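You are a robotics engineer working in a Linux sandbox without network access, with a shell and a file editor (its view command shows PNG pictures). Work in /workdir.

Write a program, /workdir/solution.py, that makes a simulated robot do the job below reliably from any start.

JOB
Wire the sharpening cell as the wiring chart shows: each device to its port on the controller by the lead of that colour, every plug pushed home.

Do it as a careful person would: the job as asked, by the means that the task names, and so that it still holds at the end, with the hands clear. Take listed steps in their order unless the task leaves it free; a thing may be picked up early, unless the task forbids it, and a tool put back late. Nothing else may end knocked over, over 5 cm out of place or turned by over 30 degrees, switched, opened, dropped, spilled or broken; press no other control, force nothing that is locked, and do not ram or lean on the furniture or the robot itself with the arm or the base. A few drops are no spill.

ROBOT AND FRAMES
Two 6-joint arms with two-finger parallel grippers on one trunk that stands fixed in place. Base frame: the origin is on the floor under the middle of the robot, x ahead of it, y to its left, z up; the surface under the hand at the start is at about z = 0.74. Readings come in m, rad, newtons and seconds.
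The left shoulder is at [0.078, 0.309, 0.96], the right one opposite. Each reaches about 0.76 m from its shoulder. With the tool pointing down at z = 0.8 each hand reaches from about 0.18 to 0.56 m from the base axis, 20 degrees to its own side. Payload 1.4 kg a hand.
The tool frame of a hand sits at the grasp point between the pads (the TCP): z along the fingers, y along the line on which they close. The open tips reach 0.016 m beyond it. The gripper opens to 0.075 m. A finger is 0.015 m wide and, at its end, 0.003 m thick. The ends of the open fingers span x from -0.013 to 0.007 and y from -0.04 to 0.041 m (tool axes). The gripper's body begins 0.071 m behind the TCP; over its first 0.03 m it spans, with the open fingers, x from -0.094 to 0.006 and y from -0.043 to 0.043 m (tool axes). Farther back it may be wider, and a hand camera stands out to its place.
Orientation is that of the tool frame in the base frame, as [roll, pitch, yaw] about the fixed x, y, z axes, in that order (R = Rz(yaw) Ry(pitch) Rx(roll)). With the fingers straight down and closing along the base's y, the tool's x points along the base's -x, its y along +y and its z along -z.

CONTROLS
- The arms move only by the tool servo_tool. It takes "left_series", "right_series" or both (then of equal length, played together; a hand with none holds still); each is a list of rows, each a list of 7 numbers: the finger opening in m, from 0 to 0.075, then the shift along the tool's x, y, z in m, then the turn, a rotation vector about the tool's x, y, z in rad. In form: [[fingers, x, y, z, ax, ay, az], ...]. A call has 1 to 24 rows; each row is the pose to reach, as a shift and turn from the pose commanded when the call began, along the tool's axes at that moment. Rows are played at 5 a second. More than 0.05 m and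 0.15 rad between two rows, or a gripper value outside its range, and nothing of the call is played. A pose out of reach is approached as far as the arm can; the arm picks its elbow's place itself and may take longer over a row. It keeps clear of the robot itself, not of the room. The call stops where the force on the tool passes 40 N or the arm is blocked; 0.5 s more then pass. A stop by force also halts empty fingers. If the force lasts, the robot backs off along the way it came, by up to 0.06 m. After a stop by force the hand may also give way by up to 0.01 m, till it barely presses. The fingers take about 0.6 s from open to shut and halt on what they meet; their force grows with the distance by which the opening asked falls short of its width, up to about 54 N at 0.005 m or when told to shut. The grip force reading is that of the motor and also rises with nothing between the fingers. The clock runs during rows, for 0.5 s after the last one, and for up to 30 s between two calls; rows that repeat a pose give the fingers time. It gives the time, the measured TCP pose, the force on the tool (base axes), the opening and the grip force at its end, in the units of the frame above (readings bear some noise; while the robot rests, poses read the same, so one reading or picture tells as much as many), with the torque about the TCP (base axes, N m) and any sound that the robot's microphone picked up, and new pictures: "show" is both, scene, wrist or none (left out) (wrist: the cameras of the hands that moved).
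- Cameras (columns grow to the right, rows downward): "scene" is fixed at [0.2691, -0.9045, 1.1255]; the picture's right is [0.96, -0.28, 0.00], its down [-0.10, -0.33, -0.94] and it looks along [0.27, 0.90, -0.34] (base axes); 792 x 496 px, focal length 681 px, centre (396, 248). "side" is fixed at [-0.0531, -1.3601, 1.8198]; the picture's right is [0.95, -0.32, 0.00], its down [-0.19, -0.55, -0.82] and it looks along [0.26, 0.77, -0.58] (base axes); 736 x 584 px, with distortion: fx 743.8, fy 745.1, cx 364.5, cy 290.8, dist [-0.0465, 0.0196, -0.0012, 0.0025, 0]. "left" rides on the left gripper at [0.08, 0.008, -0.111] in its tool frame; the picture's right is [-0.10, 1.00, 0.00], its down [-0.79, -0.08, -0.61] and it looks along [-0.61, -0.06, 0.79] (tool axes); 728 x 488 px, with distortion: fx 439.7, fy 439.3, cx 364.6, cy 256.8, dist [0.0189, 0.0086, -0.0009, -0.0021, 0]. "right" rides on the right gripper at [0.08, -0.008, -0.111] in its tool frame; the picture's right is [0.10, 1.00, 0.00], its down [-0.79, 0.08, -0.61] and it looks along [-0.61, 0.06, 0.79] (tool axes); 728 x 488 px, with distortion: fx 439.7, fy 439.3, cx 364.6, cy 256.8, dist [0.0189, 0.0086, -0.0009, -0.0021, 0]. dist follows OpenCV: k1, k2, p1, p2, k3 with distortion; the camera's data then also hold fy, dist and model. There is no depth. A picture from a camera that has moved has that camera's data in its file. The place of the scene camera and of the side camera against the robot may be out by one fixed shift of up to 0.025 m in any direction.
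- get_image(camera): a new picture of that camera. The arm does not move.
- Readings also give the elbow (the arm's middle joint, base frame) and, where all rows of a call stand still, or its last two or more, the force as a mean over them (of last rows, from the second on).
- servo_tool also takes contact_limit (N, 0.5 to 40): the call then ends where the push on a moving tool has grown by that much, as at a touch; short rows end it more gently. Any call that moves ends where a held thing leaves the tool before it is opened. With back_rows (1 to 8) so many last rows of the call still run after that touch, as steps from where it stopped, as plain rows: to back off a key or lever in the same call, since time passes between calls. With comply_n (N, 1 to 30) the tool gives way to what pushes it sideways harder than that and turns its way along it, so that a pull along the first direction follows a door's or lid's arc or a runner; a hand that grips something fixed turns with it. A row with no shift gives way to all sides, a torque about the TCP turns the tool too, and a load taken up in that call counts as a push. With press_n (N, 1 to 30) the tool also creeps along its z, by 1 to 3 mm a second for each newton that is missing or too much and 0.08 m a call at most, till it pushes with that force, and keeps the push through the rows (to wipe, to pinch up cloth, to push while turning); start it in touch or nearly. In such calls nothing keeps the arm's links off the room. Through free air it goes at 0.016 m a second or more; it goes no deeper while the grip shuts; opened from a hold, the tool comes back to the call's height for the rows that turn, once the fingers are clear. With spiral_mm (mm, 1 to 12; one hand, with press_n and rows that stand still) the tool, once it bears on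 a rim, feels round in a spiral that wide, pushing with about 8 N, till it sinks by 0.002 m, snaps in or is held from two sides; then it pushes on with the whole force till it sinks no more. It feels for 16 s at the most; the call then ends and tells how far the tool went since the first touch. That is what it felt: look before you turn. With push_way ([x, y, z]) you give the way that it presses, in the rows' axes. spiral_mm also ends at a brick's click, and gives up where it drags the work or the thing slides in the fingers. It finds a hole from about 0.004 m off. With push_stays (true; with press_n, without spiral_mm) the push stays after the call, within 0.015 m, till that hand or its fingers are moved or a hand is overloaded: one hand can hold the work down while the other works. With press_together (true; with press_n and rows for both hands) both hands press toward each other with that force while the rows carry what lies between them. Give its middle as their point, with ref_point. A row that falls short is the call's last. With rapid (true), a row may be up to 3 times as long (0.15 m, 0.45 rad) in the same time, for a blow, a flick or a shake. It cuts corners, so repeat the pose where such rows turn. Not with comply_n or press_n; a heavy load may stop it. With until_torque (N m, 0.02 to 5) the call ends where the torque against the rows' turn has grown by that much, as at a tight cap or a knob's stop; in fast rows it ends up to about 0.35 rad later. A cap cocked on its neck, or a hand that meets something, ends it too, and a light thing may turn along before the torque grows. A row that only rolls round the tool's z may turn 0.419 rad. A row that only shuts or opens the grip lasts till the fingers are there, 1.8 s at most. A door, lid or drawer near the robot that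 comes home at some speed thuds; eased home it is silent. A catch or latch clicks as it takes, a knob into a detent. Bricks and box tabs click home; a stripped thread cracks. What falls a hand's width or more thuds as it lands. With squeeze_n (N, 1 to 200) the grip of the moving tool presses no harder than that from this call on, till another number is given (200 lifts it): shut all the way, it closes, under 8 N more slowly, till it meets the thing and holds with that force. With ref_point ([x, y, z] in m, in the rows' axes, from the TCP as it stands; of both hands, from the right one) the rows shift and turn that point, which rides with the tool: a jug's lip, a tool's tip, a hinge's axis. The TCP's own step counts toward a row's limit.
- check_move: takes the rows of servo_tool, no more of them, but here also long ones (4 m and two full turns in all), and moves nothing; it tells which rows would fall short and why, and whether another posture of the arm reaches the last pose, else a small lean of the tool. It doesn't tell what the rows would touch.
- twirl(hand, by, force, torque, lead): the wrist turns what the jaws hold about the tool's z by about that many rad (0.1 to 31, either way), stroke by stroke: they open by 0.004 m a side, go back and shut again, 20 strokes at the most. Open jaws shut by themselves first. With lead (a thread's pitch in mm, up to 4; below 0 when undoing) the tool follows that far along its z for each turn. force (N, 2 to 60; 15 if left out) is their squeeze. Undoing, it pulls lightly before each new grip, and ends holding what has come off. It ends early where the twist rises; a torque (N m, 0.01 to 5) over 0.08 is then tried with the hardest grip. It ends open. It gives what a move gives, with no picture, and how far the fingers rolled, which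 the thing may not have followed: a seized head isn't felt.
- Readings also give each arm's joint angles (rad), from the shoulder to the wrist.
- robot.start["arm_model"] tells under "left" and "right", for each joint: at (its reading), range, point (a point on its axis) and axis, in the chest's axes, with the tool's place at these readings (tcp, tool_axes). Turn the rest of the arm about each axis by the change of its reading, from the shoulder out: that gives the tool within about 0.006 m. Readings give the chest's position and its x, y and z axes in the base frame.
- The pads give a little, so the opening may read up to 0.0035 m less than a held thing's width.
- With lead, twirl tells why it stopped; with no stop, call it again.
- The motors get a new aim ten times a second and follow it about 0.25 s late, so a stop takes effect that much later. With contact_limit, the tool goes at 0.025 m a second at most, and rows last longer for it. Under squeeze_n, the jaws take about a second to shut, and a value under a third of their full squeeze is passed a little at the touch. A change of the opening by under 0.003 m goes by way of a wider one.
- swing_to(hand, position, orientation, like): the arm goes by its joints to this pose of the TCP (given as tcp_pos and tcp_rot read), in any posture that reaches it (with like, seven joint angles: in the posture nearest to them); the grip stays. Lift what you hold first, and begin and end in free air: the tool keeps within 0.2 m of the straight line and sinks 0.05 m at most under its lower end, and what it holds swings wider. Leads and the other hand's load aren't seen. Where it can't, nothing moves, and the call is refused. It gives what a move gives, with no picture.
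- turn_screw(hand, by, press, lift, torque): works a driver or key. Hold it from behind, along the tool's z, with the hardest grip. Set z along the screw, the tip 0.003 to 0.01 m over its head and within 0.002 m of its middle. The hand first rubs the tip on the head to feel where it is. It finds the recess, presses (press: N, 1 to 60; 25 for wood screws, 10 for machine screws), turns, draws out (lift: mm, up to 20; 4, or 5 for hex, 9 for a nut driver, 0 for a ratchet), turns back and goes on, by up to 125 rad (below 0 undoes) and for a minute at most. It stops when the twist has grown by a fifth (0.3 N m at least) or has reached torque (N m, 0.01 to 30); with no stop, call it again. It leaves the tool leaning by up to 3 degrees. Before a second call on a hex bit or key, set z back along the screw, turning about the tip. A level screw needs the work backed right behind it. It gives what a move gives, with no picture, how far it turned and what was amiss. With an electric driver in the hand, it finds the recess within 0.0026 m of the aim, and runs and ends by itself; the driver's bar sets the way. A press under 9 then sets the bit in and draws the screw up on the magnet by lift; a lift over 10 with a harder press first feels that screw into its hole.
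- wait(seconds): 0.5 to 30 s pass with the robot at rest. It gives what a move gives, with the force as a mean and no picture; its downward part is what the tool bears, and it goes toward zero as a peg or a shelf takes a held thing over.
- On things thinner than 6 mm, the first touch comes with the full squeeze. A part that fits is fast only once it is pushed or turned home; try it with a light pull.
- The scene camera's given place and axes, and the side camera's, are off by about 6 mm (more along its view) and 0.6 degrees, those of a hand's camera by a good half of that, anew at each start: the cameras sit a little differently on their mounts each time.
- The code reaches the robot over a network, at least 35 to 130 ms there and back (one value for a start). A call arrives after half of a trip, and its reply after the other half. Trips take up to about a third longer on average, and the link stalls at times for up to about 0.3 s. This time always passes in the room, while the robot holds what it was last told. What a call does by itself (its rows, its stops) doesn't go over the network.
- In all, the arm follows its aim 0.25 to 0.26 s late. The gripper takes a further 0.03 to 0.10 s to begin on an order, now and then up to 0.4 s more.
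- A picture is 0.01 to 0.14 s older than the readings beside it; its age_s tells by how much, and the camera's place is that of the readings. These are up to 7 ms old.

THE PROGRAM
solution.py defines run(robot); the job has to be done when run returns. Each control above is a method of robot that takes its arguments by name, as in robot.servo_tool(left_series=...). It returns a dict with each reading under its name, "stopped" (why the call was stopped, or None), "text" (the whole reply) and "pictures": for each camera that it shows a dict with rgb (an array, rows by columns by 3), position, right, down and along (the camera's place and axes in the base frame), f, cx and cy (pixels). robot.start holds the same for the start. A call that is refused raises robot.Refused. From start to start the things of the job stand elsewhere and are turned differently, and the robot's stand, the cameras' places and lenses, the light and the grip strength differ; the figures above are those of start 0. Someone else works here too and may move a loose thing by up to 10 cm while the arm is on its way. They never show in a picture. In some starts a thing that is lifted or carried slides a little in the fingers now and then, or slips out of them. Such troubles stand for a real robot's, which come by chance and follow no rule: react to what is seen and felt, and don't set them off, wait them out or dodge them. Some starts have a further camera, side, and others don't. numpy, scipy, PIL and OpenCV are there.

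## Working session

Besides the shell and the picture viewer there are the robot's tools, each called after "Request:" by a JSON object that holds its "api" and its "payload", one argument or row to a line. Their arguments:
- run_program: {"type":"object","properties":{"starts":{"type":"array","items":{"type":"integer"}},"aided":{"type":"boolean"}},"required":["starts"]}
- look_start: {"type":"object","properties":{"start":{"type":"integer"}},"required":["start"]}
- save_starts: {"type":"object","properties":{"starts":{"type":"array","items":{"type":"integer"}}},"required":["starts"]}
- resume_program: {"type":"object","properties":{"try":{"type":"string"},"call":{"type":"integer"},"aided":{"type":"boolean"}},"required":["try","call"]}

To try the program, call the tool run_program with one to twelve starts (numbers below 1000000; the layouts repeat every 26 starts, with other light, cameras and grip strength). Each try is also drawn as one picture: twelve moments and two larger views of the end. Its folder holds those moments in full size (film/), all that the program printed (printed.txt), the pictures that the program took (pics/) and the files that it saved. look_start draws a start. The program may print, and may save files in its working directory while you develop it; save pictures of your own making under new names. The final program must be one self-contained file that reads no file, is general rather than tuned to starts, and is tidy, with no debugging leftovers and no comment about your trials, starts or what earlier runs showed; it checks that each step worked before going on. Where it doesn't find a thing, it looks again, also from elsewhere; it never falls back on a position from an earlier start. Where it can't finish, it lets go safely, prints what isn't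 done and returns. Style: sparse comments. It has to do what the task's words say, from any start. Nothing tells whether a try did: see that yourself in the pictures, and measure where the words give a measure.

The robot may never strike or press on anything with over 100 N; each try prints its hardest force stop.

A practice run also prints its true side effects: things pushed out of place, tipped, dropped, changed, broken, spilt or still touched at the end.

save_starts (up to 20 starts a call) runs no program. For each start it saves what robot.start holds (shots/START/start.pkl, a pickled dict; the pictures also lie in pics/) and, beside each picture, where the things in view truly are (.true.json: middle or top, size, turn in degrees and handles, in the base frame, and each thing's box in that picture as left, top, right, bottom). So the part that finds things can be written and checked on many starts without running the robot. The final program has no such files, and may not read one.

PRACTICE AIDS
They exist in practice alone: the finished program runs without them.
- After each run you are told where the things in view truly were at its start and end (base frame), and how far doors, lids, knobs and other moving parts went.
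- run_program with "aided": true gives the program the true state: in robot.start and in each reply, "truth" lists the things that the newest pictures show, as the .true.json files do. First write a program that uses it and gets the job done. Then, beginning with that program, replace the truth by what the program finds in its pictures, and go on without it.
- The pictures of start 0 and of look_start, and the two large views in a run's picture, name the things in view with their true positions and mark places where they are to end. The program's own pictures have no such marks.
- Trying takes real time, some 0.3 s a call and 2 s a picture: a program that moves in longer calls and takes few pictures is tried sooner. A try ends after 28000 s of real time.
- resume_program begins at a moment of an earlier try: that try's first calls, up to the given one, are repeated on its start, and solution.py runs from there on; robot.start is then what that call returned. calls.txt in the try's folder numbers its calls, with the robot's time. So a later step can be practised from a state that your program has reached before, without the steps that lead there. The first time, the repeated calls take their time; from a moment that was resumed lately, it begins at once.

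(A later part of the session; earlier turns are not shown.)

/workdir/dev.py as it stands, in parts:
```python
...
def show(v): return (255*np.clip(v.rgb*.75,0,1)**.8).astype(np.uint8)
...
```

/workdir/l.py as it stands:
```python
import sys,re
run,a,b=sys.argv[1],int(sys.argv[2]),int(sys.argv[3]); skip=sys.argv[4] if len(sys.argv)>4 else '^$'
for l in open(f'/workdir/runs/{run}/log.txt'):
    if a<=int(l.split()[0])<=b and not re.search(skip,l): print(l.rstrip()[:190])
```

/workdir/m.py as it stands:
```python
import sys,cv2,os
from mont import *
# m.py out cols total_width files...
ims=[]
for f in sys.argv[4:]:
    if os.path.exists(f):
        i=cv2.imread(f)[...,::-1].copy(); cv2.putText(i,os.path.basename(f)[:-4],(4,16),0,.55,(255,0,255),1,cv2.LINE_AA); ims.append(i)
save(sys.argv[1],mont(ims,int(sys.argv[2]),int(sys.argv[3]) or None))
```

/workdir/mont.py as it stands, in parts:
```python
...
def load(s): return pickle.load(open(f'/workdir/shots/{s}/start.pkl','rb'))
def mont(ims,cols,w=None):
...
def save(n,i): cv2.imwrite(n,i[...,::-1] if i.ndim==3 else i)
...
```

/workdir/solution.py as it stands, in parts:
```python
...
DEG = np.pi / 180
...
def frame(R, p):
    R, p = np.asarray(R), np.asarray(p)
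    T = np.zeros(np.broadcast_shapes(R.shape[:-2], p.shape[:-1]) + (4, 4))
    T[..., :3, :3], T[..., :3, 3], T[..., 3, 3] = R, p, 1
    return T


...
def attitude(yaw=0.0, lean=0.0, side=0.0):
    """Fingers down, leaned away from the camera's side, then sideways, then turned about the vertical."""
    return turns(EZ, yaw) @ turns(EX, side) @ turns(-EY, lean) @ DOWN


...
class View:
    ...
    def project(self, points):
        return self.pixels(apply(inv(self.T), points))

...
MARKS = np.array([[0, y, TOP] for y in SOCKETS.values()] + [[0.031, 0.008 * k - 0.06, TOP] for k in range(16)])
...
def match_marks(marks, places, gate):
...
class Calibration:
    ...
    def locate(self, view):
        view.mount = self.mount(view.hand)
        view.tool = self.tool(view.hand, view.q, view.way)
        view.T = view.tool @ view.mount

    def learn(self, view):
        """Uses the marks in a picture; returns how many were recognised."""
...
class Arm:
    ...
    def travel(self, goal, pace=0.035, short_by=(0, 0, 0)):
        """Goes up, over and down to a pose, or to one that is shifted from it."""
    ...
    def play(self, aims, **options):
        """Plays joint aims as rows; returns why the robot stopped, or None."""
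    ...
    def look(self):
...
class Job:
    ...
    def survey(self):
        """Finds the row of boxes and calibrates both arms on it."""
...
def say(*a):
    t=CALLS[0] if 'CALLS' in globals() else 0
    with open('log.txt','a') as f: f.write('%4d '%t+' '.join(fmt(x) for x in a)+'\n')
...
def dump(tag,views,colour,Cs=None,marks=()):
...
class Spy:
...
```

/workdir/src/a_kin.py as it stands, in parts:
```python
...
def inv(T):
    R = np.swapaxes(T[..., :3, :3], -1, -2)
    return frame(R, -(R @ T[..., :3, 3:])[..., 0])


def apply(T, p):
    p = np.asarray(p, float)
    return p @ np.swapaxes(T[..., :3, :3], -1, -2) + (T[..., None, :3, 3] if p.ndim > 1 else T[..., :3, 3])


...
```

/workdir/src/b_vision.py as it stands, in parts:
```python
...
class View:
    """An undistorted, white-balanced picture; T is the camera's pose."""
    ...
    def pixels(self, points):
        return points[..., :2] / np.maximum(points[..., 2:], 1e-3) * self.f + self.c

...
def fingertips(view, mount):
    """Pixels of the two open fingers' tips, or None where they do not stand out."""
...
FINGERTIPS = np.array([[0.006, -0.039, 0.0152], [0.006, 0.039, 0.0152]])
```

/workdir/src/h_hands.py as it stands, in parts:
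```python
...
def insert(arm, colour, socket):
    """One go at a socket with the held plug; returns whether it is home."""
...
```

```bash
cd /workdir && cat src/c_calib.py; ls runs | tail -8; cat runs/027_start12/log.txt | cut -c1-230
```

```text
# The row of boxes, in its own frame: the origin lies amid the controller's ports, y runs along the sockets.
SOCKETS = {'camera': 0.32, 'sensor': 0.2, 'CAM': 0.105, '1': 0.063, '2': 0.021, '3': -0.021, '4': -0.063,
           'MOTOR': -0.105, 'lamp': -0.2, 'relay': -0.32}
SOCKET_SIZE = {name: (0.0125, 0.005) if name in ('camera', 'CAM') else (0.0052, 0.0052) if name in ('MOTOR', 'relay')
               else (0.0035, 0.0035) for name in SOCKETS}
MARKS = np.array([[0, y, TOP] for y in SOCKETS.values()] + [[0.031, 0.008 * k - 0.06, TOP] for k in range(16)])
MARK_SIZE = np.array(list(SOCKET_SIZE.values()) + [(0.02, 0.0025)] * 16)


def mark_kinds(marks):
    """For each mark of the model, which of the seen marks have its shape."""
    length, width, full = marks[:, 4], marks[:, 5], marks[:, 6]
    L, W = MARK_SIZE[:, :1], MARK_SIZE[:, 1:]
    return ((length > 0.75 * L) & (length < 1.15 * L + 0.0022) & (width > 0.55 * W) & (width < 1.15 * W + 0.0016)
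            & (full > 0.8))


def match_marks(marks, places, gate):
    if not len(marks):
        return np.zeros((0, 2), int)
    d = np.linalg.norm(places[:, None, :2] - marks[None, :, 2:4], axis=2) + ~mark_kinds(marks)
    nearest = d.argmin(1)
    pairs = [(i, j) for i, j in enumerate(nearest) if d[i, j] < gate and d[:, j].argmin() == i]
    return np.array(pairs, int).reshape(-1, 2)


def search_marks(marks, places=None, spread=None):
    """Matches the seen marks to the model by trying pairs of sockets, near the expected places if there are any."""
    best, best_score = np.zeros((0, 2), int), 0.0
    if len(marks) < 2:
        return best
    model, seen = MARKS[:, 0] + 1j * MARKS[:, 1], marks[:, 2] + 1j * marks[:, 3]
    fits = mark_kinds(marks)
    options = np.argwhere(fits[:len(SOCKETS)])
    if places is not None:
        options = [(i, j) for i, j in options if norm(places[i, :2] - marks[j, 2:4]) < spread]
    for i, j in options:
        for k, m in options:
            if not i < k <= i + 4 or j == m:
                continue
            factor = (seen[m] - seen[j]) / (model[k] - model[i])
            if abs(abs(factor) - 1) > 0.12 or abs(np.angle(factor)) > 0.7:
                continue
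            guess = seen[j] + factor * (model - model[i])
            pairs = match_marks(marks, np.c_[guess.real, guess.imag], 0.003)
            score = np.sum(np.where(pairs[:, 0] < len(SOCKETS), 1.0, 0.3)
                           * (1 - np.abs(guess[pairs[:, 0]] - seen[pairs[:, 1]]) / 0.006))
            if score > best_score:
                best, best_score = pairs, score
    return best


class Calibration:
    """Finds the row's place and each arm's errors from the sockets and vents that the hand cameras see.

    Per arm: five terms for each joint (offset, give under weight, play by motion, play by weight, scale),
    then the turn and shift of the camera's mount, and the shift and tilt of the arm's foot.
    """
    MEAN = np.r_[np.zeros(6), 0, 0.001, 0.002, 0.005, 0.002, 0, -0.003, -0.001, -0.001, -0.001, -0.001, -0.001,
                 0, 0, 0, 0.002, 0.003, 0, np.zeros(17)]
    SPREAD = np.r_[0.015, 0.02, 0.02, 0.035, 0.03, 0.035, 1e-5, 0.001, 0.002, 0.006, 0.006, 1e-5, [0.0006] * 6,
                   1e-5, 1e-5, 1e-5, 0.002, 0.002, 1e-5, [0.005] * 6, [0.006] * 3, [0.003] * 3,
                   0.008, 0.004, 0.003, 0.003, 0.002]

    def __init__(self, chains, mounts):
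        self.chains, self.mounts = chains, mounts
        self.x = {hand: self.MEAN.copy() for hand in chains}
        self.place = None
        self.sights, self.tips = [], {hand: [] for hand in chains}

    @property
    def row(self):
        return frame(np.eye(3), [*self.place, 0])

    def socket(self, name):
        return apply(self.row, [0, SOCKETS[name], TOP])

    def terms(self, hand, q, way=0.0):
        chain = self.chains[hand]
        tau = chain.weight_torque(q)
        return np.array([np.ones(6), tau, way * np.ones(6), np.tanh(tau / 0.05), q - chain.square])

    def error(self, hand, terms):
        return (self.x[hand][:30].reshape(5, 6) * terms).sum(0)

    def foot(self, hand):
        x, p = self.x[hand], self.chains[hand].point[0]
        R = rot([x[39], x[40], 0])
        return frame(R, p - R @ p + x[36:39])

    def tool(self, hand, q, way=0.0):
        return self.foot(hand) @ self.chains[hand].fk(q + self.error(hand, self.terms(hand, q, way)))

    def mount(self, hand):
        return self.mounts[hand] @ frame(rot(self.x[hand][30:33]), self.x[hand][33:36])

    def joints(self, hand, T):
        """Motor angles that truly put the tool at T."""
        true = self.chains[hand].ik(inv(self.foot(hand)) @ T)
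        if np.isnan(true).any():
            return true
        q = true - self.x[hand][:6]
        return true - self.error(hand, self.terms(hand, q))

    def locate(self, view):
        view.mount = self.mount(view.hand)
        view.tool = self.tool(view.hand, view.q, view.way)
        view.T = view.tool @ view.mount

    def learn(self, view):
        """Uses the marks in a picture; returns how many were recognised."""
        marks = view.marks()
        known = sum(s[0] == view.hand for s in self.sights)
        if self.place is None:
            pairs = search_marks(marks)
            if np.sum(pairs[:, 0] < len(SOCKETS)) < 4 or len(pairs) < 9:
                return 0
            self.place = np.mean(marks[pairs[:, 1], 2:4] - MARKS[pairs[:, 0], :2], axis=0)
        else:
            places = apply(self.row, MARKS)
            pairs = search_marks(marks, places, 0.06 if known < 1 else 0.018 if known < 3 else 0.01)
            if len(pairs) < (7 if known < 1 else 2):
                pairs = match_marks(marks, places, 0.005 if known >= 3 else 0.0)
                pairs = pairs[pairs[:, 0] < len(SOCKETS)]
        if not len(pairs):
            return 0
        self.sights.append((view.hand, view.q, self.terms(view.hand, view.q, view.way), MARKS[pairs[:, 0]],
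                            (marks[pairs[:, 1], :2] - view.c) / view.f))
        self.solve(6 if known < 3 else 2)
        self.locate(view)
        return len(pairs)

    def learn_tips(self, view):
        """Uses the open fingers' tips to place the camera on the hand."""
        mount = self.mounts[view.hand]
        tips = fingertips(view, mount)
        if tips is None:
            return False
        tips = (tips - view.c) / view.f
        rays = np.c_[tips, np.ones(2)] @ mount[:3, :3].T
        depths = np.linalg.lstsq(np.c_[-rays[0], rays[1]], FINGERTIPS[1] - FINGERTIPS[0], rcond=None)[0]
        off = mount[:3, 3] + rays * depths[:, None] - FINGERTIPS
        if norm(off[1] - off[0]) > 0.001 or norm(off[0]) > 0.013:
            return False
        self.tips[view.hand].append(tips)
        return True

    @staticmethod
    def residual(P, seen):
        """Image residual of points in the camera frame, with its slopes by the points and by the mount."""
        slope = np.zeros((len(P), 2, 3))
        slope[:, 0, 0] = slope[:, 1, 1] = 1 / P[:, 2]
        slope[:, :, 2] = -P[:, :2] / P[:, 2:] ** 2
        by_mount = np.concatenate([np.cross(slope, P[:, None]), -slope], 2)
        return (P[:, :2] / P[:, 2:] - seen).ravel(), slope, by_mount.reshape(-1, 6)

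    def solve(self, rounds):
        hands, n = list(self.chains), len(self.MEAN)
        spread = np.r_[self.SPREAD, self.SPREAD, 1.0, 1.0]
        for _ in range(rounds):
            H = np.diag(spread ** -2.0)
            g = np.r_[self.x[hands[0]] - self.MEAN, self.x[hands[1]] - self.MEAN, 0, 0] / spread ** 2
            self.misfit = []
            poses = {hand: (self.foot(hand), self.mount(hand)) for hand in hands}
            for hand, q, terms, model, seen in self.sights:
                foot, mount = poses[hand]
                T, points, axes = self.chains[hand].links(q + self.error(hand, terms))
                points, axes = apply(foot, points[[0, 1, 2, 3, 4, 5, 0, 0]]), np.r_[axes @ foot[:3, :3].T, [EX, EY]]
                cam, P = foot @ T @ mount, apply(self.row, model)
                r, slope, by_mount = self.residual(apply(inv(cam), P), seen)
                slope = slope @ cam[:3, :3].T
                by_axis = -np.einsum('nak,njk->naj', slope, np.cross(axes, P[:, None] - points)).reshape(-1, 8)
                slope = slope.reshape(-1, 3)
                J = np.c_[np.tile(by_axis[:, :6], 5) * terms.ravel(), by_mount, -slope, by_axis[:, 6:], slope[:, :2]]
                # The marks of one picture share that posture's own small joint errors.
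                shared = by_axis[:, :6] * 0.0012
                noise = np.full(len(r), 0.001 ** 2)
                for _ in range(2):
                    W = np.linalg.inv(np.diag(noise) + shared @ shared.T)
                    noise = 0.001 ** 2 * (1 + np.abs(noise * (W @ r)) / 0.002)
                W /= 1 + np.sqrt(r @ W @ r / len(r)) / 4
                at = np.r_[np.arange(n) + n * hands.index(hand), 2 * n, 2 * n + 1]
                H[np.ix_(at, at)] += J.T @ W @ J
                g[at] += J.T @ W @ r
                self.misfit.append(r)
            for k, hand in enumerate(hands):
                if self.tips[hand]:
                    r, _, J = self.residual(apply(inv(poses[hand][1]), FINGERTIPS), np.median(self.tips[hand], axis=0))
                    at = n * k + np.arange(30, 36)
                    H[np.ix_(at, at)] += J.T @ J / 0.0012 ** 2
                    g[at] += J.T @ r / 0.0012 ** 2
            step = np.linalg.solve(H, -g)
            for k, hand in enumerate(hands):
                self.x[hand] = self.x[hand] + step[n * k:n * k + n]
            self.place = self.place + step[-2:]
025_start7
026_start0
026_start1
026_start2
026_start3
027_start1
027_start12
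027_start2
  20 survey (0.395 -0.129) [0, 3] 8
  25 order ['green', 'yellow', 'blue', 'red'] set() {'red': 1, 'yellow': 2, 'green': 2, 'blue': 2}
  28 find green 0 right [] 2 TRUE [0.514, -0.148, 0.746] t90 y-83.0 z[0.74, 0.753] [0.531, -0.287, 0.746] t90 y-83.0 z[0.74, 0.753]
  30   fit 1.03 (0.506 -0.146 0.744) (-0.992 -0.124 0.012) (-1.000 -0.029)
  30   fit 1.01 (0.523 -0.285 0.744) (-0.991 -0.131 0.034) (-0.999 -0.021)
  30 find green 1 right ['(0.505 -0.148 0.747)', '(0.522 -0.285 0.747)'] 0 TRUE [0.514, -0.148, 0.746] t90 y-83.0 z[0.74, 0.753] [0.531, -0.287, 0.746] t90 y-83.0 z[0.74, 0.753]
  30 plan green lamp 4.90 (0.505 -0.148 0.747) (-0.992 -0.124 0.000) right rear
  30 aim 3.76 [phi 100.0 psi 180 s -7.5 off 1.3 y 0.0] skew 1.635e-16 tilt -7.017e-15 q2 1.22
  32   again 1.03 (0.504 -0.145 0.748) (-0.991 -0.129 0.023) (-0.999 -0.030)
  32 aim 3.76 [phi 100.0 psi 180 s -7.5 off 1.3 y 0.0] skew -5.135e-16 tilt -7.017e-15 q2 1.22
  35 low (0.265 -0.066 0.009) 1.00 0 TRUE (-11.4 2.7 0.5) tilt 90 yaw -83.0
  41 touch (0.0 1.0 0.8)
  42 shut right [phi 100.2 psi 180 s -7.7 off 2.0 y -0.9] 0.0122 None
  44 in hand right [phi 100.2 psi 180 s -7.7 off 2.0 y 0.0] -> [phi 101.0 psi 180 s -8.1 off 3.2 y 0.2] 0.93 0.0122 TRUE (-11.4 3.5 0.6) tilt 90 yaw -83.0
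  44 meet right 0.83 (0.431 -0.204 0.916) (-0.993 0.078 0.093) [phi -135.0 psi -90 s 11.5 off -0.0 y 0.0] q2 1.62 1.69
  46 in hand right [phi 101.0 psi 180 s -8.1 off 3.2 y 0.2] -> [phi 101.0 psi 180 s -8.0 off 3.2 y 0.2] 0.93 0.0122 TRUE (-9.6 -0.0 1.0) tilt 95 yaw -98.0
  51 take (-0.049 0.182 0.226) 1.91 0.58 0.08889 TRUE (-9.5 -0.3 -0.0) tilt 95 yaw -98.0
  54 take (0.075 0.080 0.377) 0.41 0.58 0.09091 TRUE (-9.2 -0.5 -0.1) tilt 95 yaw -98.0
  56 at (0.224 -0.071 0.059) giver moved 0.07544
  57 shut left [phi -134.9 psi -90 s 11.7 off 0.1 y -0.1] 0.0117 None
  62 in hand: slid? 0.53 [phi -134.9 psi -90 s 12.1 off -1.7 y 2.3]
  62 in hand left [phi -134.9 psi -90 s 11.7 off 0.1 y -0.0] -> [phi -158.8 psi -90 s 15.5 off 1.5 y 2.1] 0.62 0.0117 TRUE (-6.7 -4.8 -2.4) tilt 94 yaw -98.0
  62 meet left 3.73 (0.470 -0.126 0.947) (-0.070 0.993 0.091) [phi 35.0 psi 0 s -5.5 off 0.0 y 0.0] q2 1.90 1.59
  65 in hand: slid? 0.89 [phi -158.8 psi -90 s 16.1 off 1.8 y 2.7]
  65 in hand left [phi -158.8 psi -90 s 15.5 off 1.5 y 2.1] -> [phi -154.6 psi -90 s 16.8 off 0.0 y 2.7] 0.94 0.0117 TRUE (-2.6 -3.9 -6.2) tilt 98 yaw -18.0
  69 take (7.3 -5.2 3.7) 16.17 0.79 0.04082 TRUE (-6.6 1.9 -1.3) tilt 98 yaw -18.0
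  71 take (0.734 -0.474 0.657) 2.19 0.72 0.01053 TRUE (-5.8 3.0 -1.0) tilt 98 yaw -19.0
  71 RETAKE the right arm cannot reach a pose
  76 in hand: slid? 0.89 [phi -154.6 psi -90 s 16.2 off -0.6 y 2.7]
  76 in hand left [phi -154.6 psi -90 s 16.8 off 0.0 y 2.7] -> [phi -148.6 psi -90 s 14.1 off -0.4 y 2.8] 0.94 0.0117 TRUE (-3.0 -2.1 -5.7) tilt 98 yaw -19.0
  76 meet left 3.19 (0.545 -0.111 0.927) (-0.261 0.937 0.232) [phi 40.0 psi 0 s -5.5 off -0.0 y 0.0] q2 1.81 1.30
  78 in hand: slid? 0.85 [phi -148.6 psi -90 s 15.6 off 0.4 y 2.6]
  78 in hand left [phi -148.6 psi -90 s 14.1 off -0.4 y 2.8] -> [phi -146.6 psi -90 s 17.3 off -3.5 y 2.4] 0.94 0.0117 TRUE (-0.0 -4.7 -6.6) tilt 110 yaw -6.0
  83 take (8.9 -3.1 4.0) 8.26 0.69 0.03158 TRUE (-6.4 1.9 -2.4) tilt 110 yaw -6.0
  88 take (-0.1 2.5 0.9) 0.69 0.65 0 TRUE (-5.9 1.6 -2.6) tilt 110 yaw -6.0
  91 at (0.505 0.666 0.341) giver moved 0.67
  92 shut right [phi 40.3 psi -0 s -6.1 off -0.1 y 0.7] 0.0124 None
  98 in hand right [phi 40.3 psi 0 s -6.1 off -0.1 y 0.0] -> [phi 40.3 psi -0 s -6.7 off -0.0 y 0.1] 0.93 0.0121 TRUE (-6.3 2.8 -2.7) tilt 110 yaw -5.0
  98 insert green lamp right 0.58 q2 2.51
 101 in hand right [phi 40.3 psi -0 s -6.7 off -0.0 y 0.1] -> [phi 40.3 psi 0 s -6.6 off 0.0 y 0.2] 0.71 0.0121 TRUE (-7.9 1.9 0.3) tilt 1 yaw 121.0
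 101 hole True 21 (0.8 1.1)
 112 lower -0.3,0.2,5.4 -0.1,0.5,3.6 -0.3,-0.6,2.3 -0.0,-1.8,1.2 -1.0,0.5,-0.4 -0.3,0.8,-1.3 0.3,1.2,-1.3 0.6,1.5,-1.4 1.7,1.2,-1.3 TRUE (-8.8 1.8 -0.8) tilt 2 yaw 121.0
 115 in hand right [phi 40.3 psi 0 s -6.6 off 0.0 y 0.2] -> [phi 40.3 psi -0 s -6.5 off 0.1 y 0.2] 0.81 0.0121 TRUE (-7.2 0.9 1.0) tilt 1 yaw 121.0
 115 hole True 20 (-3.3 3.7)
 125 lower 0.1,0.3,5.7 -0.1,-3.2,4.4 -0.1,0.3,1.8 0.7,2.4,1.2 1.0,1.8,1.3 1.3,1.5,0.7 1.2,1.8,0.7 1.9,1.0,0.7 1.7,1.3,0.8 TRUE (-7.9 1.1 -0.0) tilt 1 yaw 120.0
 131 push 4:-0.5 8:-1.4 11:-2.3 14:-3.4 relaxed 1.35 False TRUE (-8.0 2.3 0.5) tilt 1 yaw 120.0
 134 in hand right [phi 40.3 psi -0 s -6.5 off 0.1 y 0.2] -> [phi 40.3 psi -0 s -6.5 off 0.1 y 0.2] 0.81 0.012 TRUE (-8.0 1.6 -0.6) tilt 1 yaw 120.0
 134 hole True 19 (0.4 1.1)
 145 lower 0.4,0.2,5.9 0.1,-2.4,4.3 -0.9,-0.3,2.5 0.5,-0.3,0.7 1.4,-0.1,0.7 0.9,-0.2,-0.6 0.8,-0.2,-0.8 0.1,-0.5,-2.7 0.2,-0.8,-3.9 0.0,-0.6,-5.4 0.0,-0.5,-6.5 TRUE (-9.0 2.1 -0.4) tilt 2 yaw 120.0
 148    ! servo_tool None {'heard': 'snap'}
 151 push 4:-8.8 8:-10.8 11:-15.1 relaxed -12.51 True TRUE (-7.4 1.6 -0.3) tilt 1 yaw 119.0
 154 DONE green lamp
```

```bash
cd /workdir && grep -h "survey" runs/02[1-7]*/log.txt; ls runs/027_start12/pics | head -30; cat > tmp/t1.py <<'E'
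import sys; sys.path.insert(0,'/workdir')
from dev import *
import pickle
run=sys.argv[1]
S=pickle.load(open(sorted(glob.glob(f'runs/{run}/s*.pkl'))[0],'rb'))
files=sorted((f for f in glob.glob(f'/workdir/runs/{run}/pics/*.png') if '/000_' not in f),key=lambda f:int(f.split('/')[-1].split('_')[0]))[:12]
o=[]
for f in files:
    p=json.load(open(f[:-4]+'.json')); p['rgb']=np.array(Image.open(f).convert('RGB')); v=View(p)
    hand='left' if 'left' in f.split('/')[-1] else 'right'
    mount=S['cal']['mounts'][hand]
    t=fingertips(v,mount)
    im=show(v)
    for u in v.pixels(apply(inv(mount),FINGERTIPS)): cv2.circle(im,tuple(np.round(u).astype(int)),3,(255,0,255),-1)
    if t is not None:
        for u in t: cv2.circle(im,tuple(np.round(u).astype(int)),2,(0,255,0),-1)
        tips=(t-v.c)/v.f
        rays = np.c_[tips, np.ones(2)] @ mount[:3, :3].T
        depths = np.linalg.lstsq(np.c_[-rays[0], rays[1]], FINGERTIPS[1] - FINGERTIPS[0], rcond=None)[0]
        off = mount[:3, 3] + rays * depths[:, None] - FINGERTIPS
        print(f[-14:],off[0]*1e3,(off[1]-off[0])*1e3)
    else: print(f[-14:],None)
    o.append(im)
save('tmp/m.png',mont(o,4,1600))
E
python3 tmp/t1.py 027_start12
```

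```text
  32 survey (0.296 -0.081) [4, 4] 12
  28 survey (0.406 -0.031) [4, 5] 12
  28 survey (0.399 0.018) [3, 4] 12
  28 survey (0.392 0.018) [4, 4] 12
  28 survey (0.406 -0.031) [4, 4] 12
  20 survey (0.395 -0.129) [0, 3] 8
  28 survey (0.400 0.018) [3, 4] 12
000_left.json
000_left.png
000_right.json
000_right.png
000_scene.json
000_scene.png
000_side.json
000_side.png
005_right.json
005_right.png
007_right.json
007_right.png
010_right.json
010_right.png
012_right.json
012_right.png
015_right.json
015_right.png
017_right.json
017_right.png
021_left.json
021_left.png
024_left.json
024_left.png
028_right.json
028_right.png
032_left.json
032_left.png
036_right.json
036_right.png
/005_right.png [-19.3123  -4.1544  27.3567] [-1.8103 -0.058  -1.1159]
/007_right.png [-3.3248  1.7573  1.2778] [ 0.2932 -0.0015  0.178 ]
/010_right.png [-3.2861  1.7437  1.0467] [ 0.2981 -0.0016  0.1813]
/012_right.png [-4.7381  1.2354  3.4348] [ 6.576  -0.7504  3.8373]
/015_right.png [-3.0938  1.7524  1.3724] [ 0.0831 -0.0001  0.0504]
/017_right.png None
s/021_left.png None
s/024_left.png [ 7.3121  0.1126 -8.788 ] [-2.3911 -0.0986 -1.4021]
/028_right.png None
s/032_left.png [-43.85    -4.4753  47.7925] [ 6.2907 -0.7247  4.0529]
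/036_right.png None
/038_right.png None
```

View /workdir/tmp/m.png

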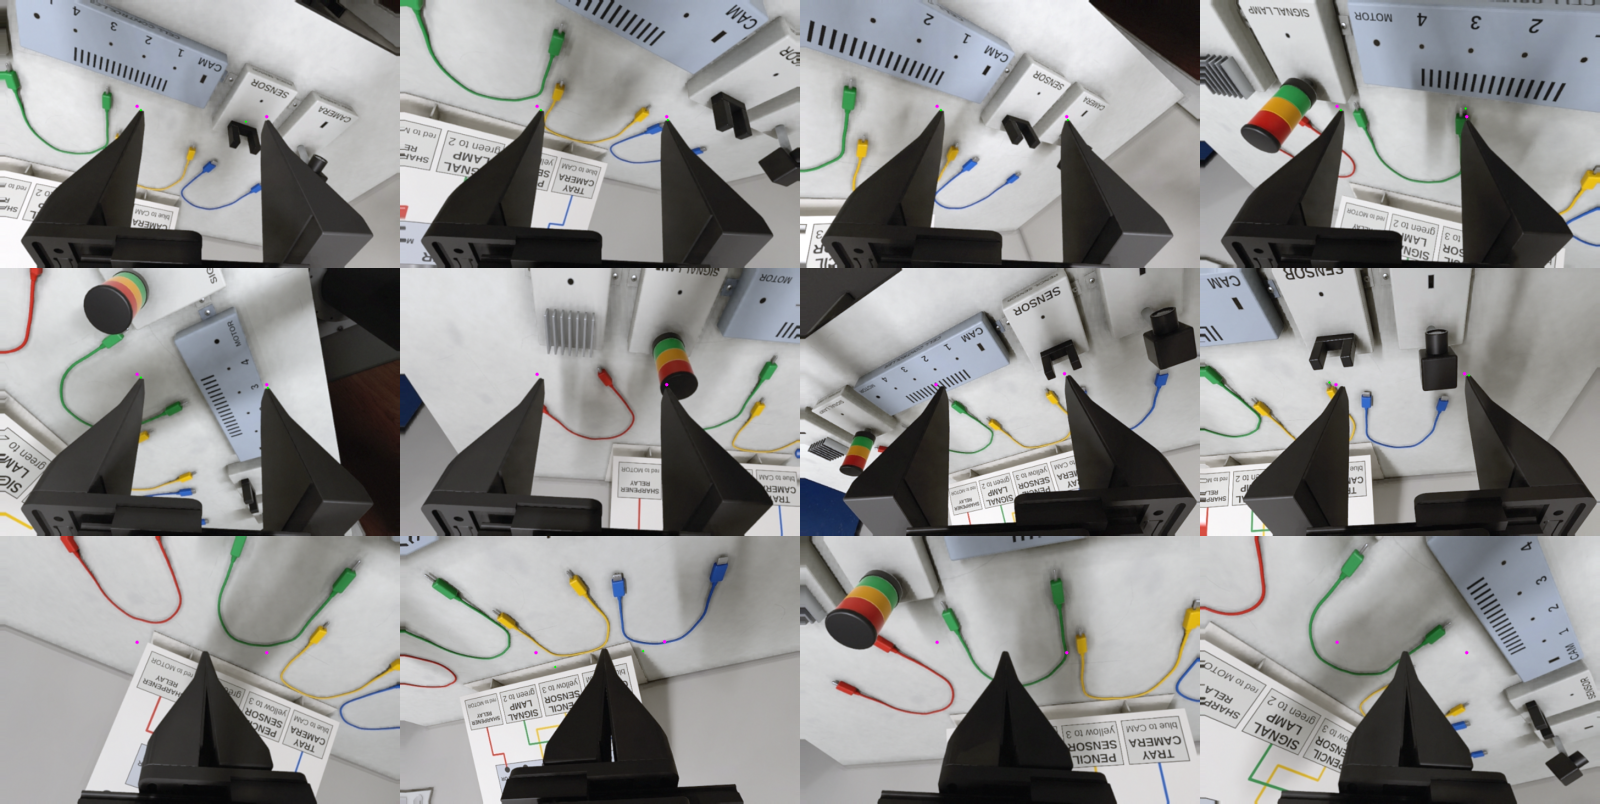

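```bash
cd /workdir && python3 l.py 027_start1 40 190 | cut -c1-200; python3 l.py 027_start2 28 190 | cut -c1-200; python3 m.py tmp/m.png 4 1440 runs/027_start*/d*_take.jpg
```

```text
  41   again 1.03 (0.600 -0.167 0.746) (-0.892 0.451 -0.006) (-1.000 -0.007)
  41 aim 1.18 [phi 115.0 psi 180 s 11.5 off 2.0 y 0.0] skew 6.326e-16 tilt -7.017e-15 q2 1.11
  43 low (-1.0 0.3 -0.1) 1.00 0 TRUE (-2.8 0.4 0.4) tilt 90 yaw -117.0
  46 touch (-1.2 0.3 -0.7)
  47 shut right [phi 114.9 psi -180 s 12.7 off 1.3 y 0.3] 0.0118 None
  49 in hand right [phi 114.9 psi -180 s 12.7 off 1.3 y 0.0] -> [phi 115.9 psi -180 s 13.1 off 1.0 y -0.4] 0.86 0.0118 TRUE (-1.6 -0.2 0.5) tilt 90 yaw -116.0
  49 meet right 4.17 (0.525 -0.153 0.901) (-0.394 -0.892 -0.223) [phi 40.0 psi 90 s -5.5 off -0.0 y 0.0] q2 1.30 1.26
  52 in hand right [phi 115.9 psi -180 s 13.1 off 1.0 y -0.4] -> [phi 116.0 psi 180 s 13.2 off 0.8 y -0.2] 0.86 0.0118 TRUE (-0.3 -4.0 0.5) tilt 78 yaw -23.0
  58 take (1.7 4.5 2.2) 1.23 0.44 0.05747 TRUE (-0.7 -5.4 -3.4) tilt 78 yaw -23.0
  60 take (2.9 0.7 3.2) 2.56 0.41 0.09302 TRUE (-2.6 -8.1 -4.8) tilt 78 yaw -23.0
  68 at (4.5 1.0 6.4) giver moved 5.03
  68 RETAKE the hands did not meet to pass the green plug
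  73 in hand right [phi 116.0 psi 180 s 13.2 off 0.8 y -0.2] -> [phi 116.0 psi -180 s 13.2 off 1.0 y -0.2] 0.86 0.0118 TRUE (0.2 -2.6 1.3) tilt 78 yaw -23.0
  73 meet right 4.96 (0.511 -0.104 0.897) (-0.624 -0.735 -0.266) [phi 40.0 psi 90 s -5.5 off -0.0 y 0.0] q2 1.92 1.15
  75 in hand right [phi 116.0 psi -180 s 13.2 off 1.0 y -0.2] -> [phi 116.0 psi -180 s 13.2 off 1.0 y -0.3] 0.86 0.0118 TRUE (0.2 -3.4 1.5) tilt 74 yaw -42.0
  79 take (-2.9 6.8 -1.6) 0.76 0.59 0 TRUE (6.1 -1.3 -2.9) tilt 74 yaw -42.0
  81 take (-0.213 0.028 -0.319) 0.86 0.60 0 TRUE (6.3 -0.9 -2.8) tilt 74 yaw -42.0
  85 at (1.2 1.0 0.4) giver moved 0.98
  86 shut left [phi 40.2 psi 90 s -6.6 off -0.7 y 1.0] 0.0122 None
  91 in hand left [phi 40.2 psi 90 s -6.6 off -0.7 y 0.0] -> [phi 40.1 psi 90 s -7.3 off 0.2 y 0.0] 0.93 0.0121 TRUE (6.1 -1.3 -1.9) tilt 74 yaw -43.0
  91 insert green lamp left 1.96 q2 0.86
  94 in hand left [phi 40.1 psi 90 s -7.3 off 0.2 y 0.0] -> [phi 40.1 psi 90 s -7.0 off 0.1 y -0.3] 0.93 0.0121 TRUE (1.9 1.7 -0.9) tilt 1 yaw -59.0
  94 hole True 2 (0.7 -1.7)
 102 lower 0.4,-0.0,5.4 -1.1,1.9,1.4 -0.8,0.8,0.7 1.4,1.1,0.8 1.9,-0.3,0.2 1.9,0.0,0.2 TRUE (0.688 0.685 0.675) tilt 4 yaw -57.0
 105 in hand left [phi 40.1 psi 90 s -7.0 off 0.1 y -0.3] -> [phi 40.1 psi 90 s -6.8 off 0.1 y -0.3] 0.93 0.0121 TRUE (1.6 0.1 0.3) tilt 2 yaw -59.0
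 105 hole True 2 (-1.2 -0.8)
 114 lower 0.8,-0.4,5.4 -0.8,0.0,3.1 -2.2,-0.8,3.2 -1.7,-2.2,4.2 -0.1,-0.2,3.8 TRUE (1.4 -0.3 0.5) tilt 3 yaw -59.0
 118    ! servo_tool stopped in row 6 (left hand): the arm was blocked; the commanded pose is now the measured one {}
 120 push 4:-0.7 8:-2.1 11:-3.3 14:0.2 relaxed 0.93 False TRUE (-0.3 -2.1 1.6) tilt 3 yaw -59.0
 123 in hand left [phi 40.1 psi 90 s -6.8 off 0.1 y -0.3] -> [phi 40.1 psi 90 s -6.8 off 0.1 y -0.3] 0.93 0.0121 TRUE (1.1 -0.4 0.7) tilt 3 yaw -60.0
 123 hole False 1 (-1.9 0.4)
 132 lower 0.5,0.1,3.7 -0.3,1.8,-0.2 -0.2,0.6,-0.1 1.2,-0.9,-0.7 1.4,-0.7,-0.4 TRUE (0.2 -1.0 0.3) tilt 3 yaw -59.0
 135    ! servo_tool stopped in row 6 (left hand): the arm was blocked; the commanded pose is now the measured one {'heard': 'snap'}
 138 push 4:-5.7 8:-11.2 11:-12.8 relaxed -13.05 True TRUE (1.3 -0.9 0.6) tilt 2 yaw -60.0
 141 DONE green lamp
  28 survey (0.400 0.018) [3, 4] 12
  33 order ['yellow', 'green', 'blue', 'red'] {('yellow', 'green'), ('yellow', 'blue')} {'red': 2, 'yellow': 2, 'green': 2, 'blue': 2}
  35 find yellow 0 left [] 2 TRUE [0.606, 0.106, 0.746] t90 y-78.0 z[0.74, 0.753] [0.634, -0.031, 0.746] t90 y-78.0 z[0.74, 0.753]
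  37   fit 1.03 (0.631 -0.034 0.742) (-0.975 -0.222 0.014) (-1.000 -0.020)
  37   fit 1.03 (0.603 0.104 0.742) (-0.978 -0.205 0.027) (-1.000 -0.014)
  37 find yellow 1 left ['(0.627 -0.027 0.747)', '(0.600 0.108 0.747)'] 0 TRUE [0.606, 0.106, 0.746] t90 y-78.0 z[0.74, 0.753] [0.634, -0.031, 0.746] t90 y-78.0 z[0.74, 0.753]
  37 plan yellow sensor 3.09 (0.600 0.108 0.747) (-0.979 -0.205 0.000) left front
  37 aim 1.46 [phi 120.0 psi 180 s 11.5 off 2.1 y 0.0] skew -3.909e-16 tilt -7.017e-15 q2 1.09
  40   again 1.03 (0.599 0.103 0.746) (-0.980 -0.197 0.039) (-0.999 0.014)
  40 aim 1.45 [phi 120.0 psi 180 s 11.5 off 2.1 y 0.0] skew -5.199e-16 tilt -7.017e-15 q2 1.10
  42 low (-2.2 -0.5 -0.3) 1.00 0 TRUE (-12.6 -3.8 0.3) tilt 90 yaw -78.0
  46 touch (0.028 -0.478 0.195)
  47 shut left [phi 120.1 psi 180 s 11.6 off 2.3 y 0.5] 0.0119 None
  49 in hand left [phi 120.1 psi 180 s 11.6 off 2.3 y 0.0] -> [phi 123.9 psi 180 s 11.5 off 2.0 y -0.6] 0.80 0.0119 TRUE (-11.3 -5.8 -0.7) tilt 90 yaw -78.0
  49 meet left 2.87 (0.492 0.074 0.920) (-0.680 0.731 0.061) [phi 40.0 psi -90 s -5.5 off -0.0 y 0.0] q2 1.23 1.23
  51 in hand left [phi 123.9 psi 180 s 11.5 off 2.0 y -0.6] -> [phi 123.9 psi -180 s 11.5 off 2.1 y 0.6] 0.90 0.0119 TRUE (-5.8 7.1 1.8) tilt 90 yaw -135.0
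  55 take (-2.9 -3.9 -4.0) 4.24 0.62 0.01149 TRUE (-4.0 2.4 -2.1) tilt 90 yaw -136.0
  57 take (0.428 -0.466 -0.933) 0.56 0.63 0 TRUE (-4.4 1.3 -2.1) tilt 90 yaw -136.0
  62 at (0.2 0.3 1.0) giver moved 0.49
  63 shut right [phi 39.9 psi -91 s -6.4 off 0.5 y 0.3] 0.0123 None
  68 in hand right [phi 39.9 psi -90 s -6.4 off 0.5 y 0.0] -> [phi 39.9 psi -90 s -6.0 off 0.2 y 0.5] 0.93 0.0123 TRUE (-4.2 1.9 -1.9) tilt 90 yaw -136.0
  68 insert yellow sensor right 0.97 q2 1.02
  71 in hand right [phi 39.9 psi -90 s -6.0 off 0.2 y 0.5] -> [phi 39.9 psi -90 s -5.9 off 0.2 y 0.4] 0.93 0.0123 TRUE (-0.688 -0.874 -0.640) tilt 2 yaw -129.0
  71 hole True 2 (-2.9 2.4)
  84 lower 0.1,-0.2,5.3 0.6,1.2,4.0 0.7,0.9,4.1 -0.7,-1.1,2.7 0.7,1.2,3.4 0.3,0.5,1.3 -0.1,-0.2,-1.5 -0.1,-0.2,-1.5 -0.0,-0.2,-1.5 -0.3,-0.1,-1.5 TRUE (-6.4 1.2 -1.0) tilt 2 yaw -129.0
  87 in hand right [phi 39.9 psi -90 s -5.9 off 0.2 y 0.4] -> [phi 39.9 psi -90 s -5.8 off 0.2 y 0.3] 0.93 0.0123 TRUE (-4.4 2.1 0.7) tilt 1 yaw -129.0
  87 hole False 0 (0.000 0.000)
  98 lower -0.2,-0.4,5.3 -0.4,0.1,3.2 -0.7,-0.9,0.2 -0.2,-0.3,-0.7 -0.2,0.4,-0.7 -0.1,0.1,-0.9 0.2,0.0,-1.0 TRUE (-4.6 0.9 -1.1) tilt 2 yaw -129.0
 101    ! servo_tool None {'heard': 'snap'}
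 104 push 4:-4.6 8:-11.1 11:-16.6 relaxed -11.87 True TRUE (-3.5 1.7 0.1) tilt 2 yaw -129.0
 107 DONE yellow sensor
```

View /workdir/tmp/m.png

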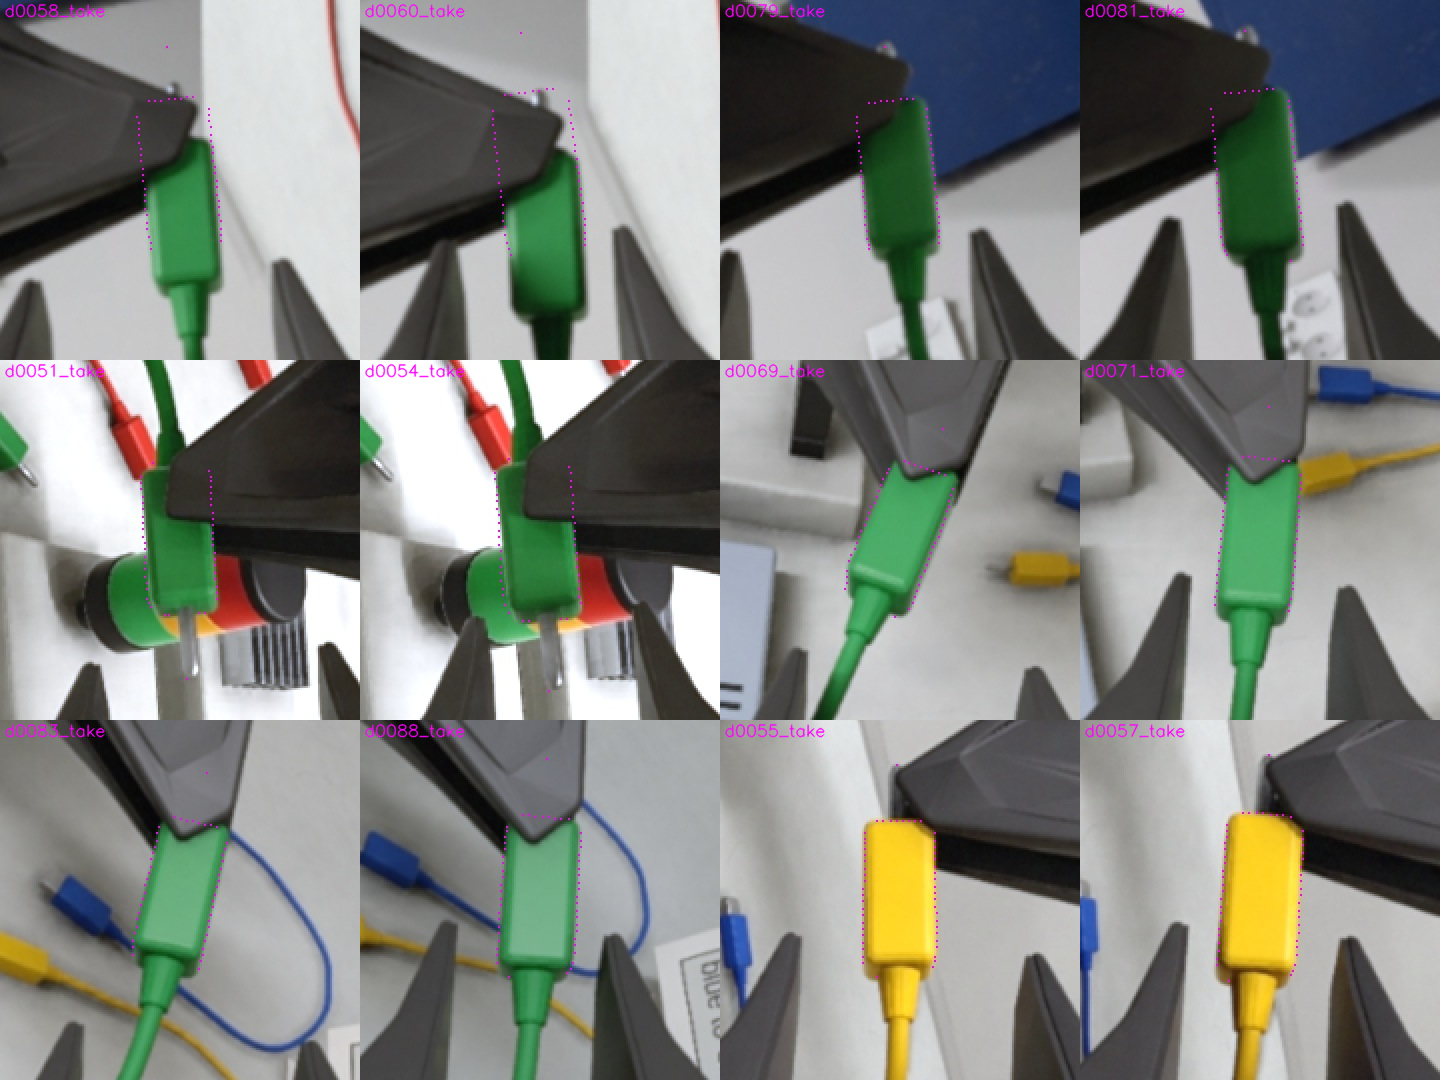

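```bash
cd /workdir && cat build.py && cat > tmp/e_play.py <<'E'
def run(robot):
    robot = Spy(robot)
    job = Job(robot)
    job.survey()
    arm = job.arms[1]; cal=job.cal
    T = frame(attitude(20*DEG, 25*DEG, 0), [*(cal.place+[0.03,0.0]), 0.84])
    arm.travel(T)
    cal.learn(arm.look())
    rec=[]
    for j,amp,st in ((0,.02,.002),(1,.028,.004),(2,.024,.004),(3,.032,.004),(4,.028,.004),(5,.03,.005)):
        base=arm.aim_q.copy(); base[j]=arm.q[j]
        n=int(round(amp/st))
        seq=[-n-2]+list(range(-n,n+1))[2:]+list(range(n-1,-n-1,-1))[2:]
        for k in seq:
            a=base.copy(); a[j]+=k*st
            arm.play([a,a])
            v=arm.look(); v.way=np.zeros(6); cal.locate(v)
            marks=v.marks(); places=apply(cal.row,MARKS); pairs=match_marks(marks,places,0.004)
            r=(marks[pairs[:,1],:2]-v.project(places[pairs[:,0]])).ravel()
            q=v.q.copy(); u0=v.project(places[pairs[:,0]]).ravel(); v.q=q+np.eye(6)[j]*.001; cal.locate(v); J=v.project(places[pairs[:,0]]).ravel()-u0
            rec.append((j,a,arm.q.copy(),r@J/(J@J),len(pairs)))
            say(j,'aim %.1f q %.1f link %.1f'%((a[j]-base[j])*1e3,(q[j]-base[j])*1e3,(q[j]-base[j])*1e3+r@J/(J@J)),'diff %.2f'%(r@J/(J@J)),len(pairs),'others',(q-rec[-2][2])*1e3 if len(rec)>1 else '')
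        arm.play([base,base])
    pickle.dump(rec,open('rec.pkl','wb'))
E
python3 build.py tmp/e_play.py && tail -5 solution.py
```

```text
import sys,glob,re
final='--final' in sys.argv
files=[a for a in sys.argv[1:] if a[0]!='-']
files=sorted(glob.glob('/workdir/src/[a-w]_*.py'))+([] if final else ['/workdir/src/x_dev.py'])+files
s='\n\n'.join(open(f).read().rstrip('\n')+'\n' for f in files)
if final: s=''.join(l for l in s.splitlines(True) if not l.rstrip().endswith('#D'))
open('/workdir/solution.py','w').write(s)
            q=v.q.copy(); u0=v.project(places[pairs[:,0]]).ravel(); v.q=q+np.eye(6)[j]*.001; cal.locate(v); J=v.project(places[pairs[:,0]]).ravel()-u0
            rec.append((j,a,arm.q.copy(),r@J/(J@J),len(pairs)))
            say(j,'aim %.1f q %.1f link %.1f'%((a[j]-base[j])*1e3,(q[j]-base[j])*1e3,(q[j]-base[j])*1e3+r@J/(J@J)),'diff %.2f'%(r@J/(J@J)),len(pairs),'others',(q-rec[-2][2])*1e3 if len(rec)>1 else '')
        arm.play([base,base])
    pickle.dump(rec,open('rec.pkl','wb'))
```

Request:
{"api": "run_program", "payload": {
  "starts": [2]
}}

```text
start 2: the program ran to its end; ended at 250 s after 365 calls; force stops 0; side effects: none; picture: runs/028_start2/film.png
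truly, at the start (base frame, m): blue lead middle [0.663, 0.201, 0.742]; blue plug middle [0.601, 0.308, 0.745], turned -116.0 degrees; blue plug middle [0.541, 0.182, 0.745], turned -116.0 degrees; yellow lead middle [0.703, 0.089, 0.745]; yellow plug middle [0.606, 0.106, 0.746], turned -78.0 degrees; yellow plug middle [0.634, -0.031, 0.746], turned -78.0 degrees; green lead middle [0.706, -0.071, 0.743]; green plug middle [0.604, 0.018, 0.746], turned -80.0 degrees; green plug middle [0.629, -0.12, 0.746], turned -80.0 degrees; red lead middle [0.711, -0.227, 0.743]; red plug middle [0.581, -0.181, 0.746], turned -60.0 degrees; red plug middle [0.651, -0.302, 0.746], turned -60.0 degrees
truly, at the end (base frame, m): blue lead middle [0.663, 0.201, 0.742]; blue plug middle [0.601, 0.308, 0.745], turned -116.0 degrees; blue plug middle [0.541, 0.182, 0.745], turned -116.0 degrees; yellow lead middle [0.703, 0.089, 0.745]; yellow plug middle [0.606, 0.106, 0.746], turned -78.0 degrees; yellow plug middle [0.634, -0.031, 0.746], turned -78.0 degrees; green lead middle [0.706, -0.071, 0.743]; green plug middle [0.604, 0.018, 0.746], turned -80.0 degrees; green plug middle [0.629, -0.12, 0.746], turned -80.0 degrees; red lead middle [0.711, -0.227, 0.743]; red plug middle [0.581, -0.181, 0.746], turned -60.0 degrees; red plug middle [0.651, -0.302, 0.746], turned -60.0 degrees; door lever middle [0.139, 0.672, 1.021], turned to -0.0 degrees (shut 0.0, open 40.0); wiring chart middle [0.836, 0.001, 0.888], turned -90.0 degrees
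truly, parts that move: door lever turns from 0 (shut) to 40 (open) degrees: -0 at the start, -0 to -0 on the way, -0 at the end
```

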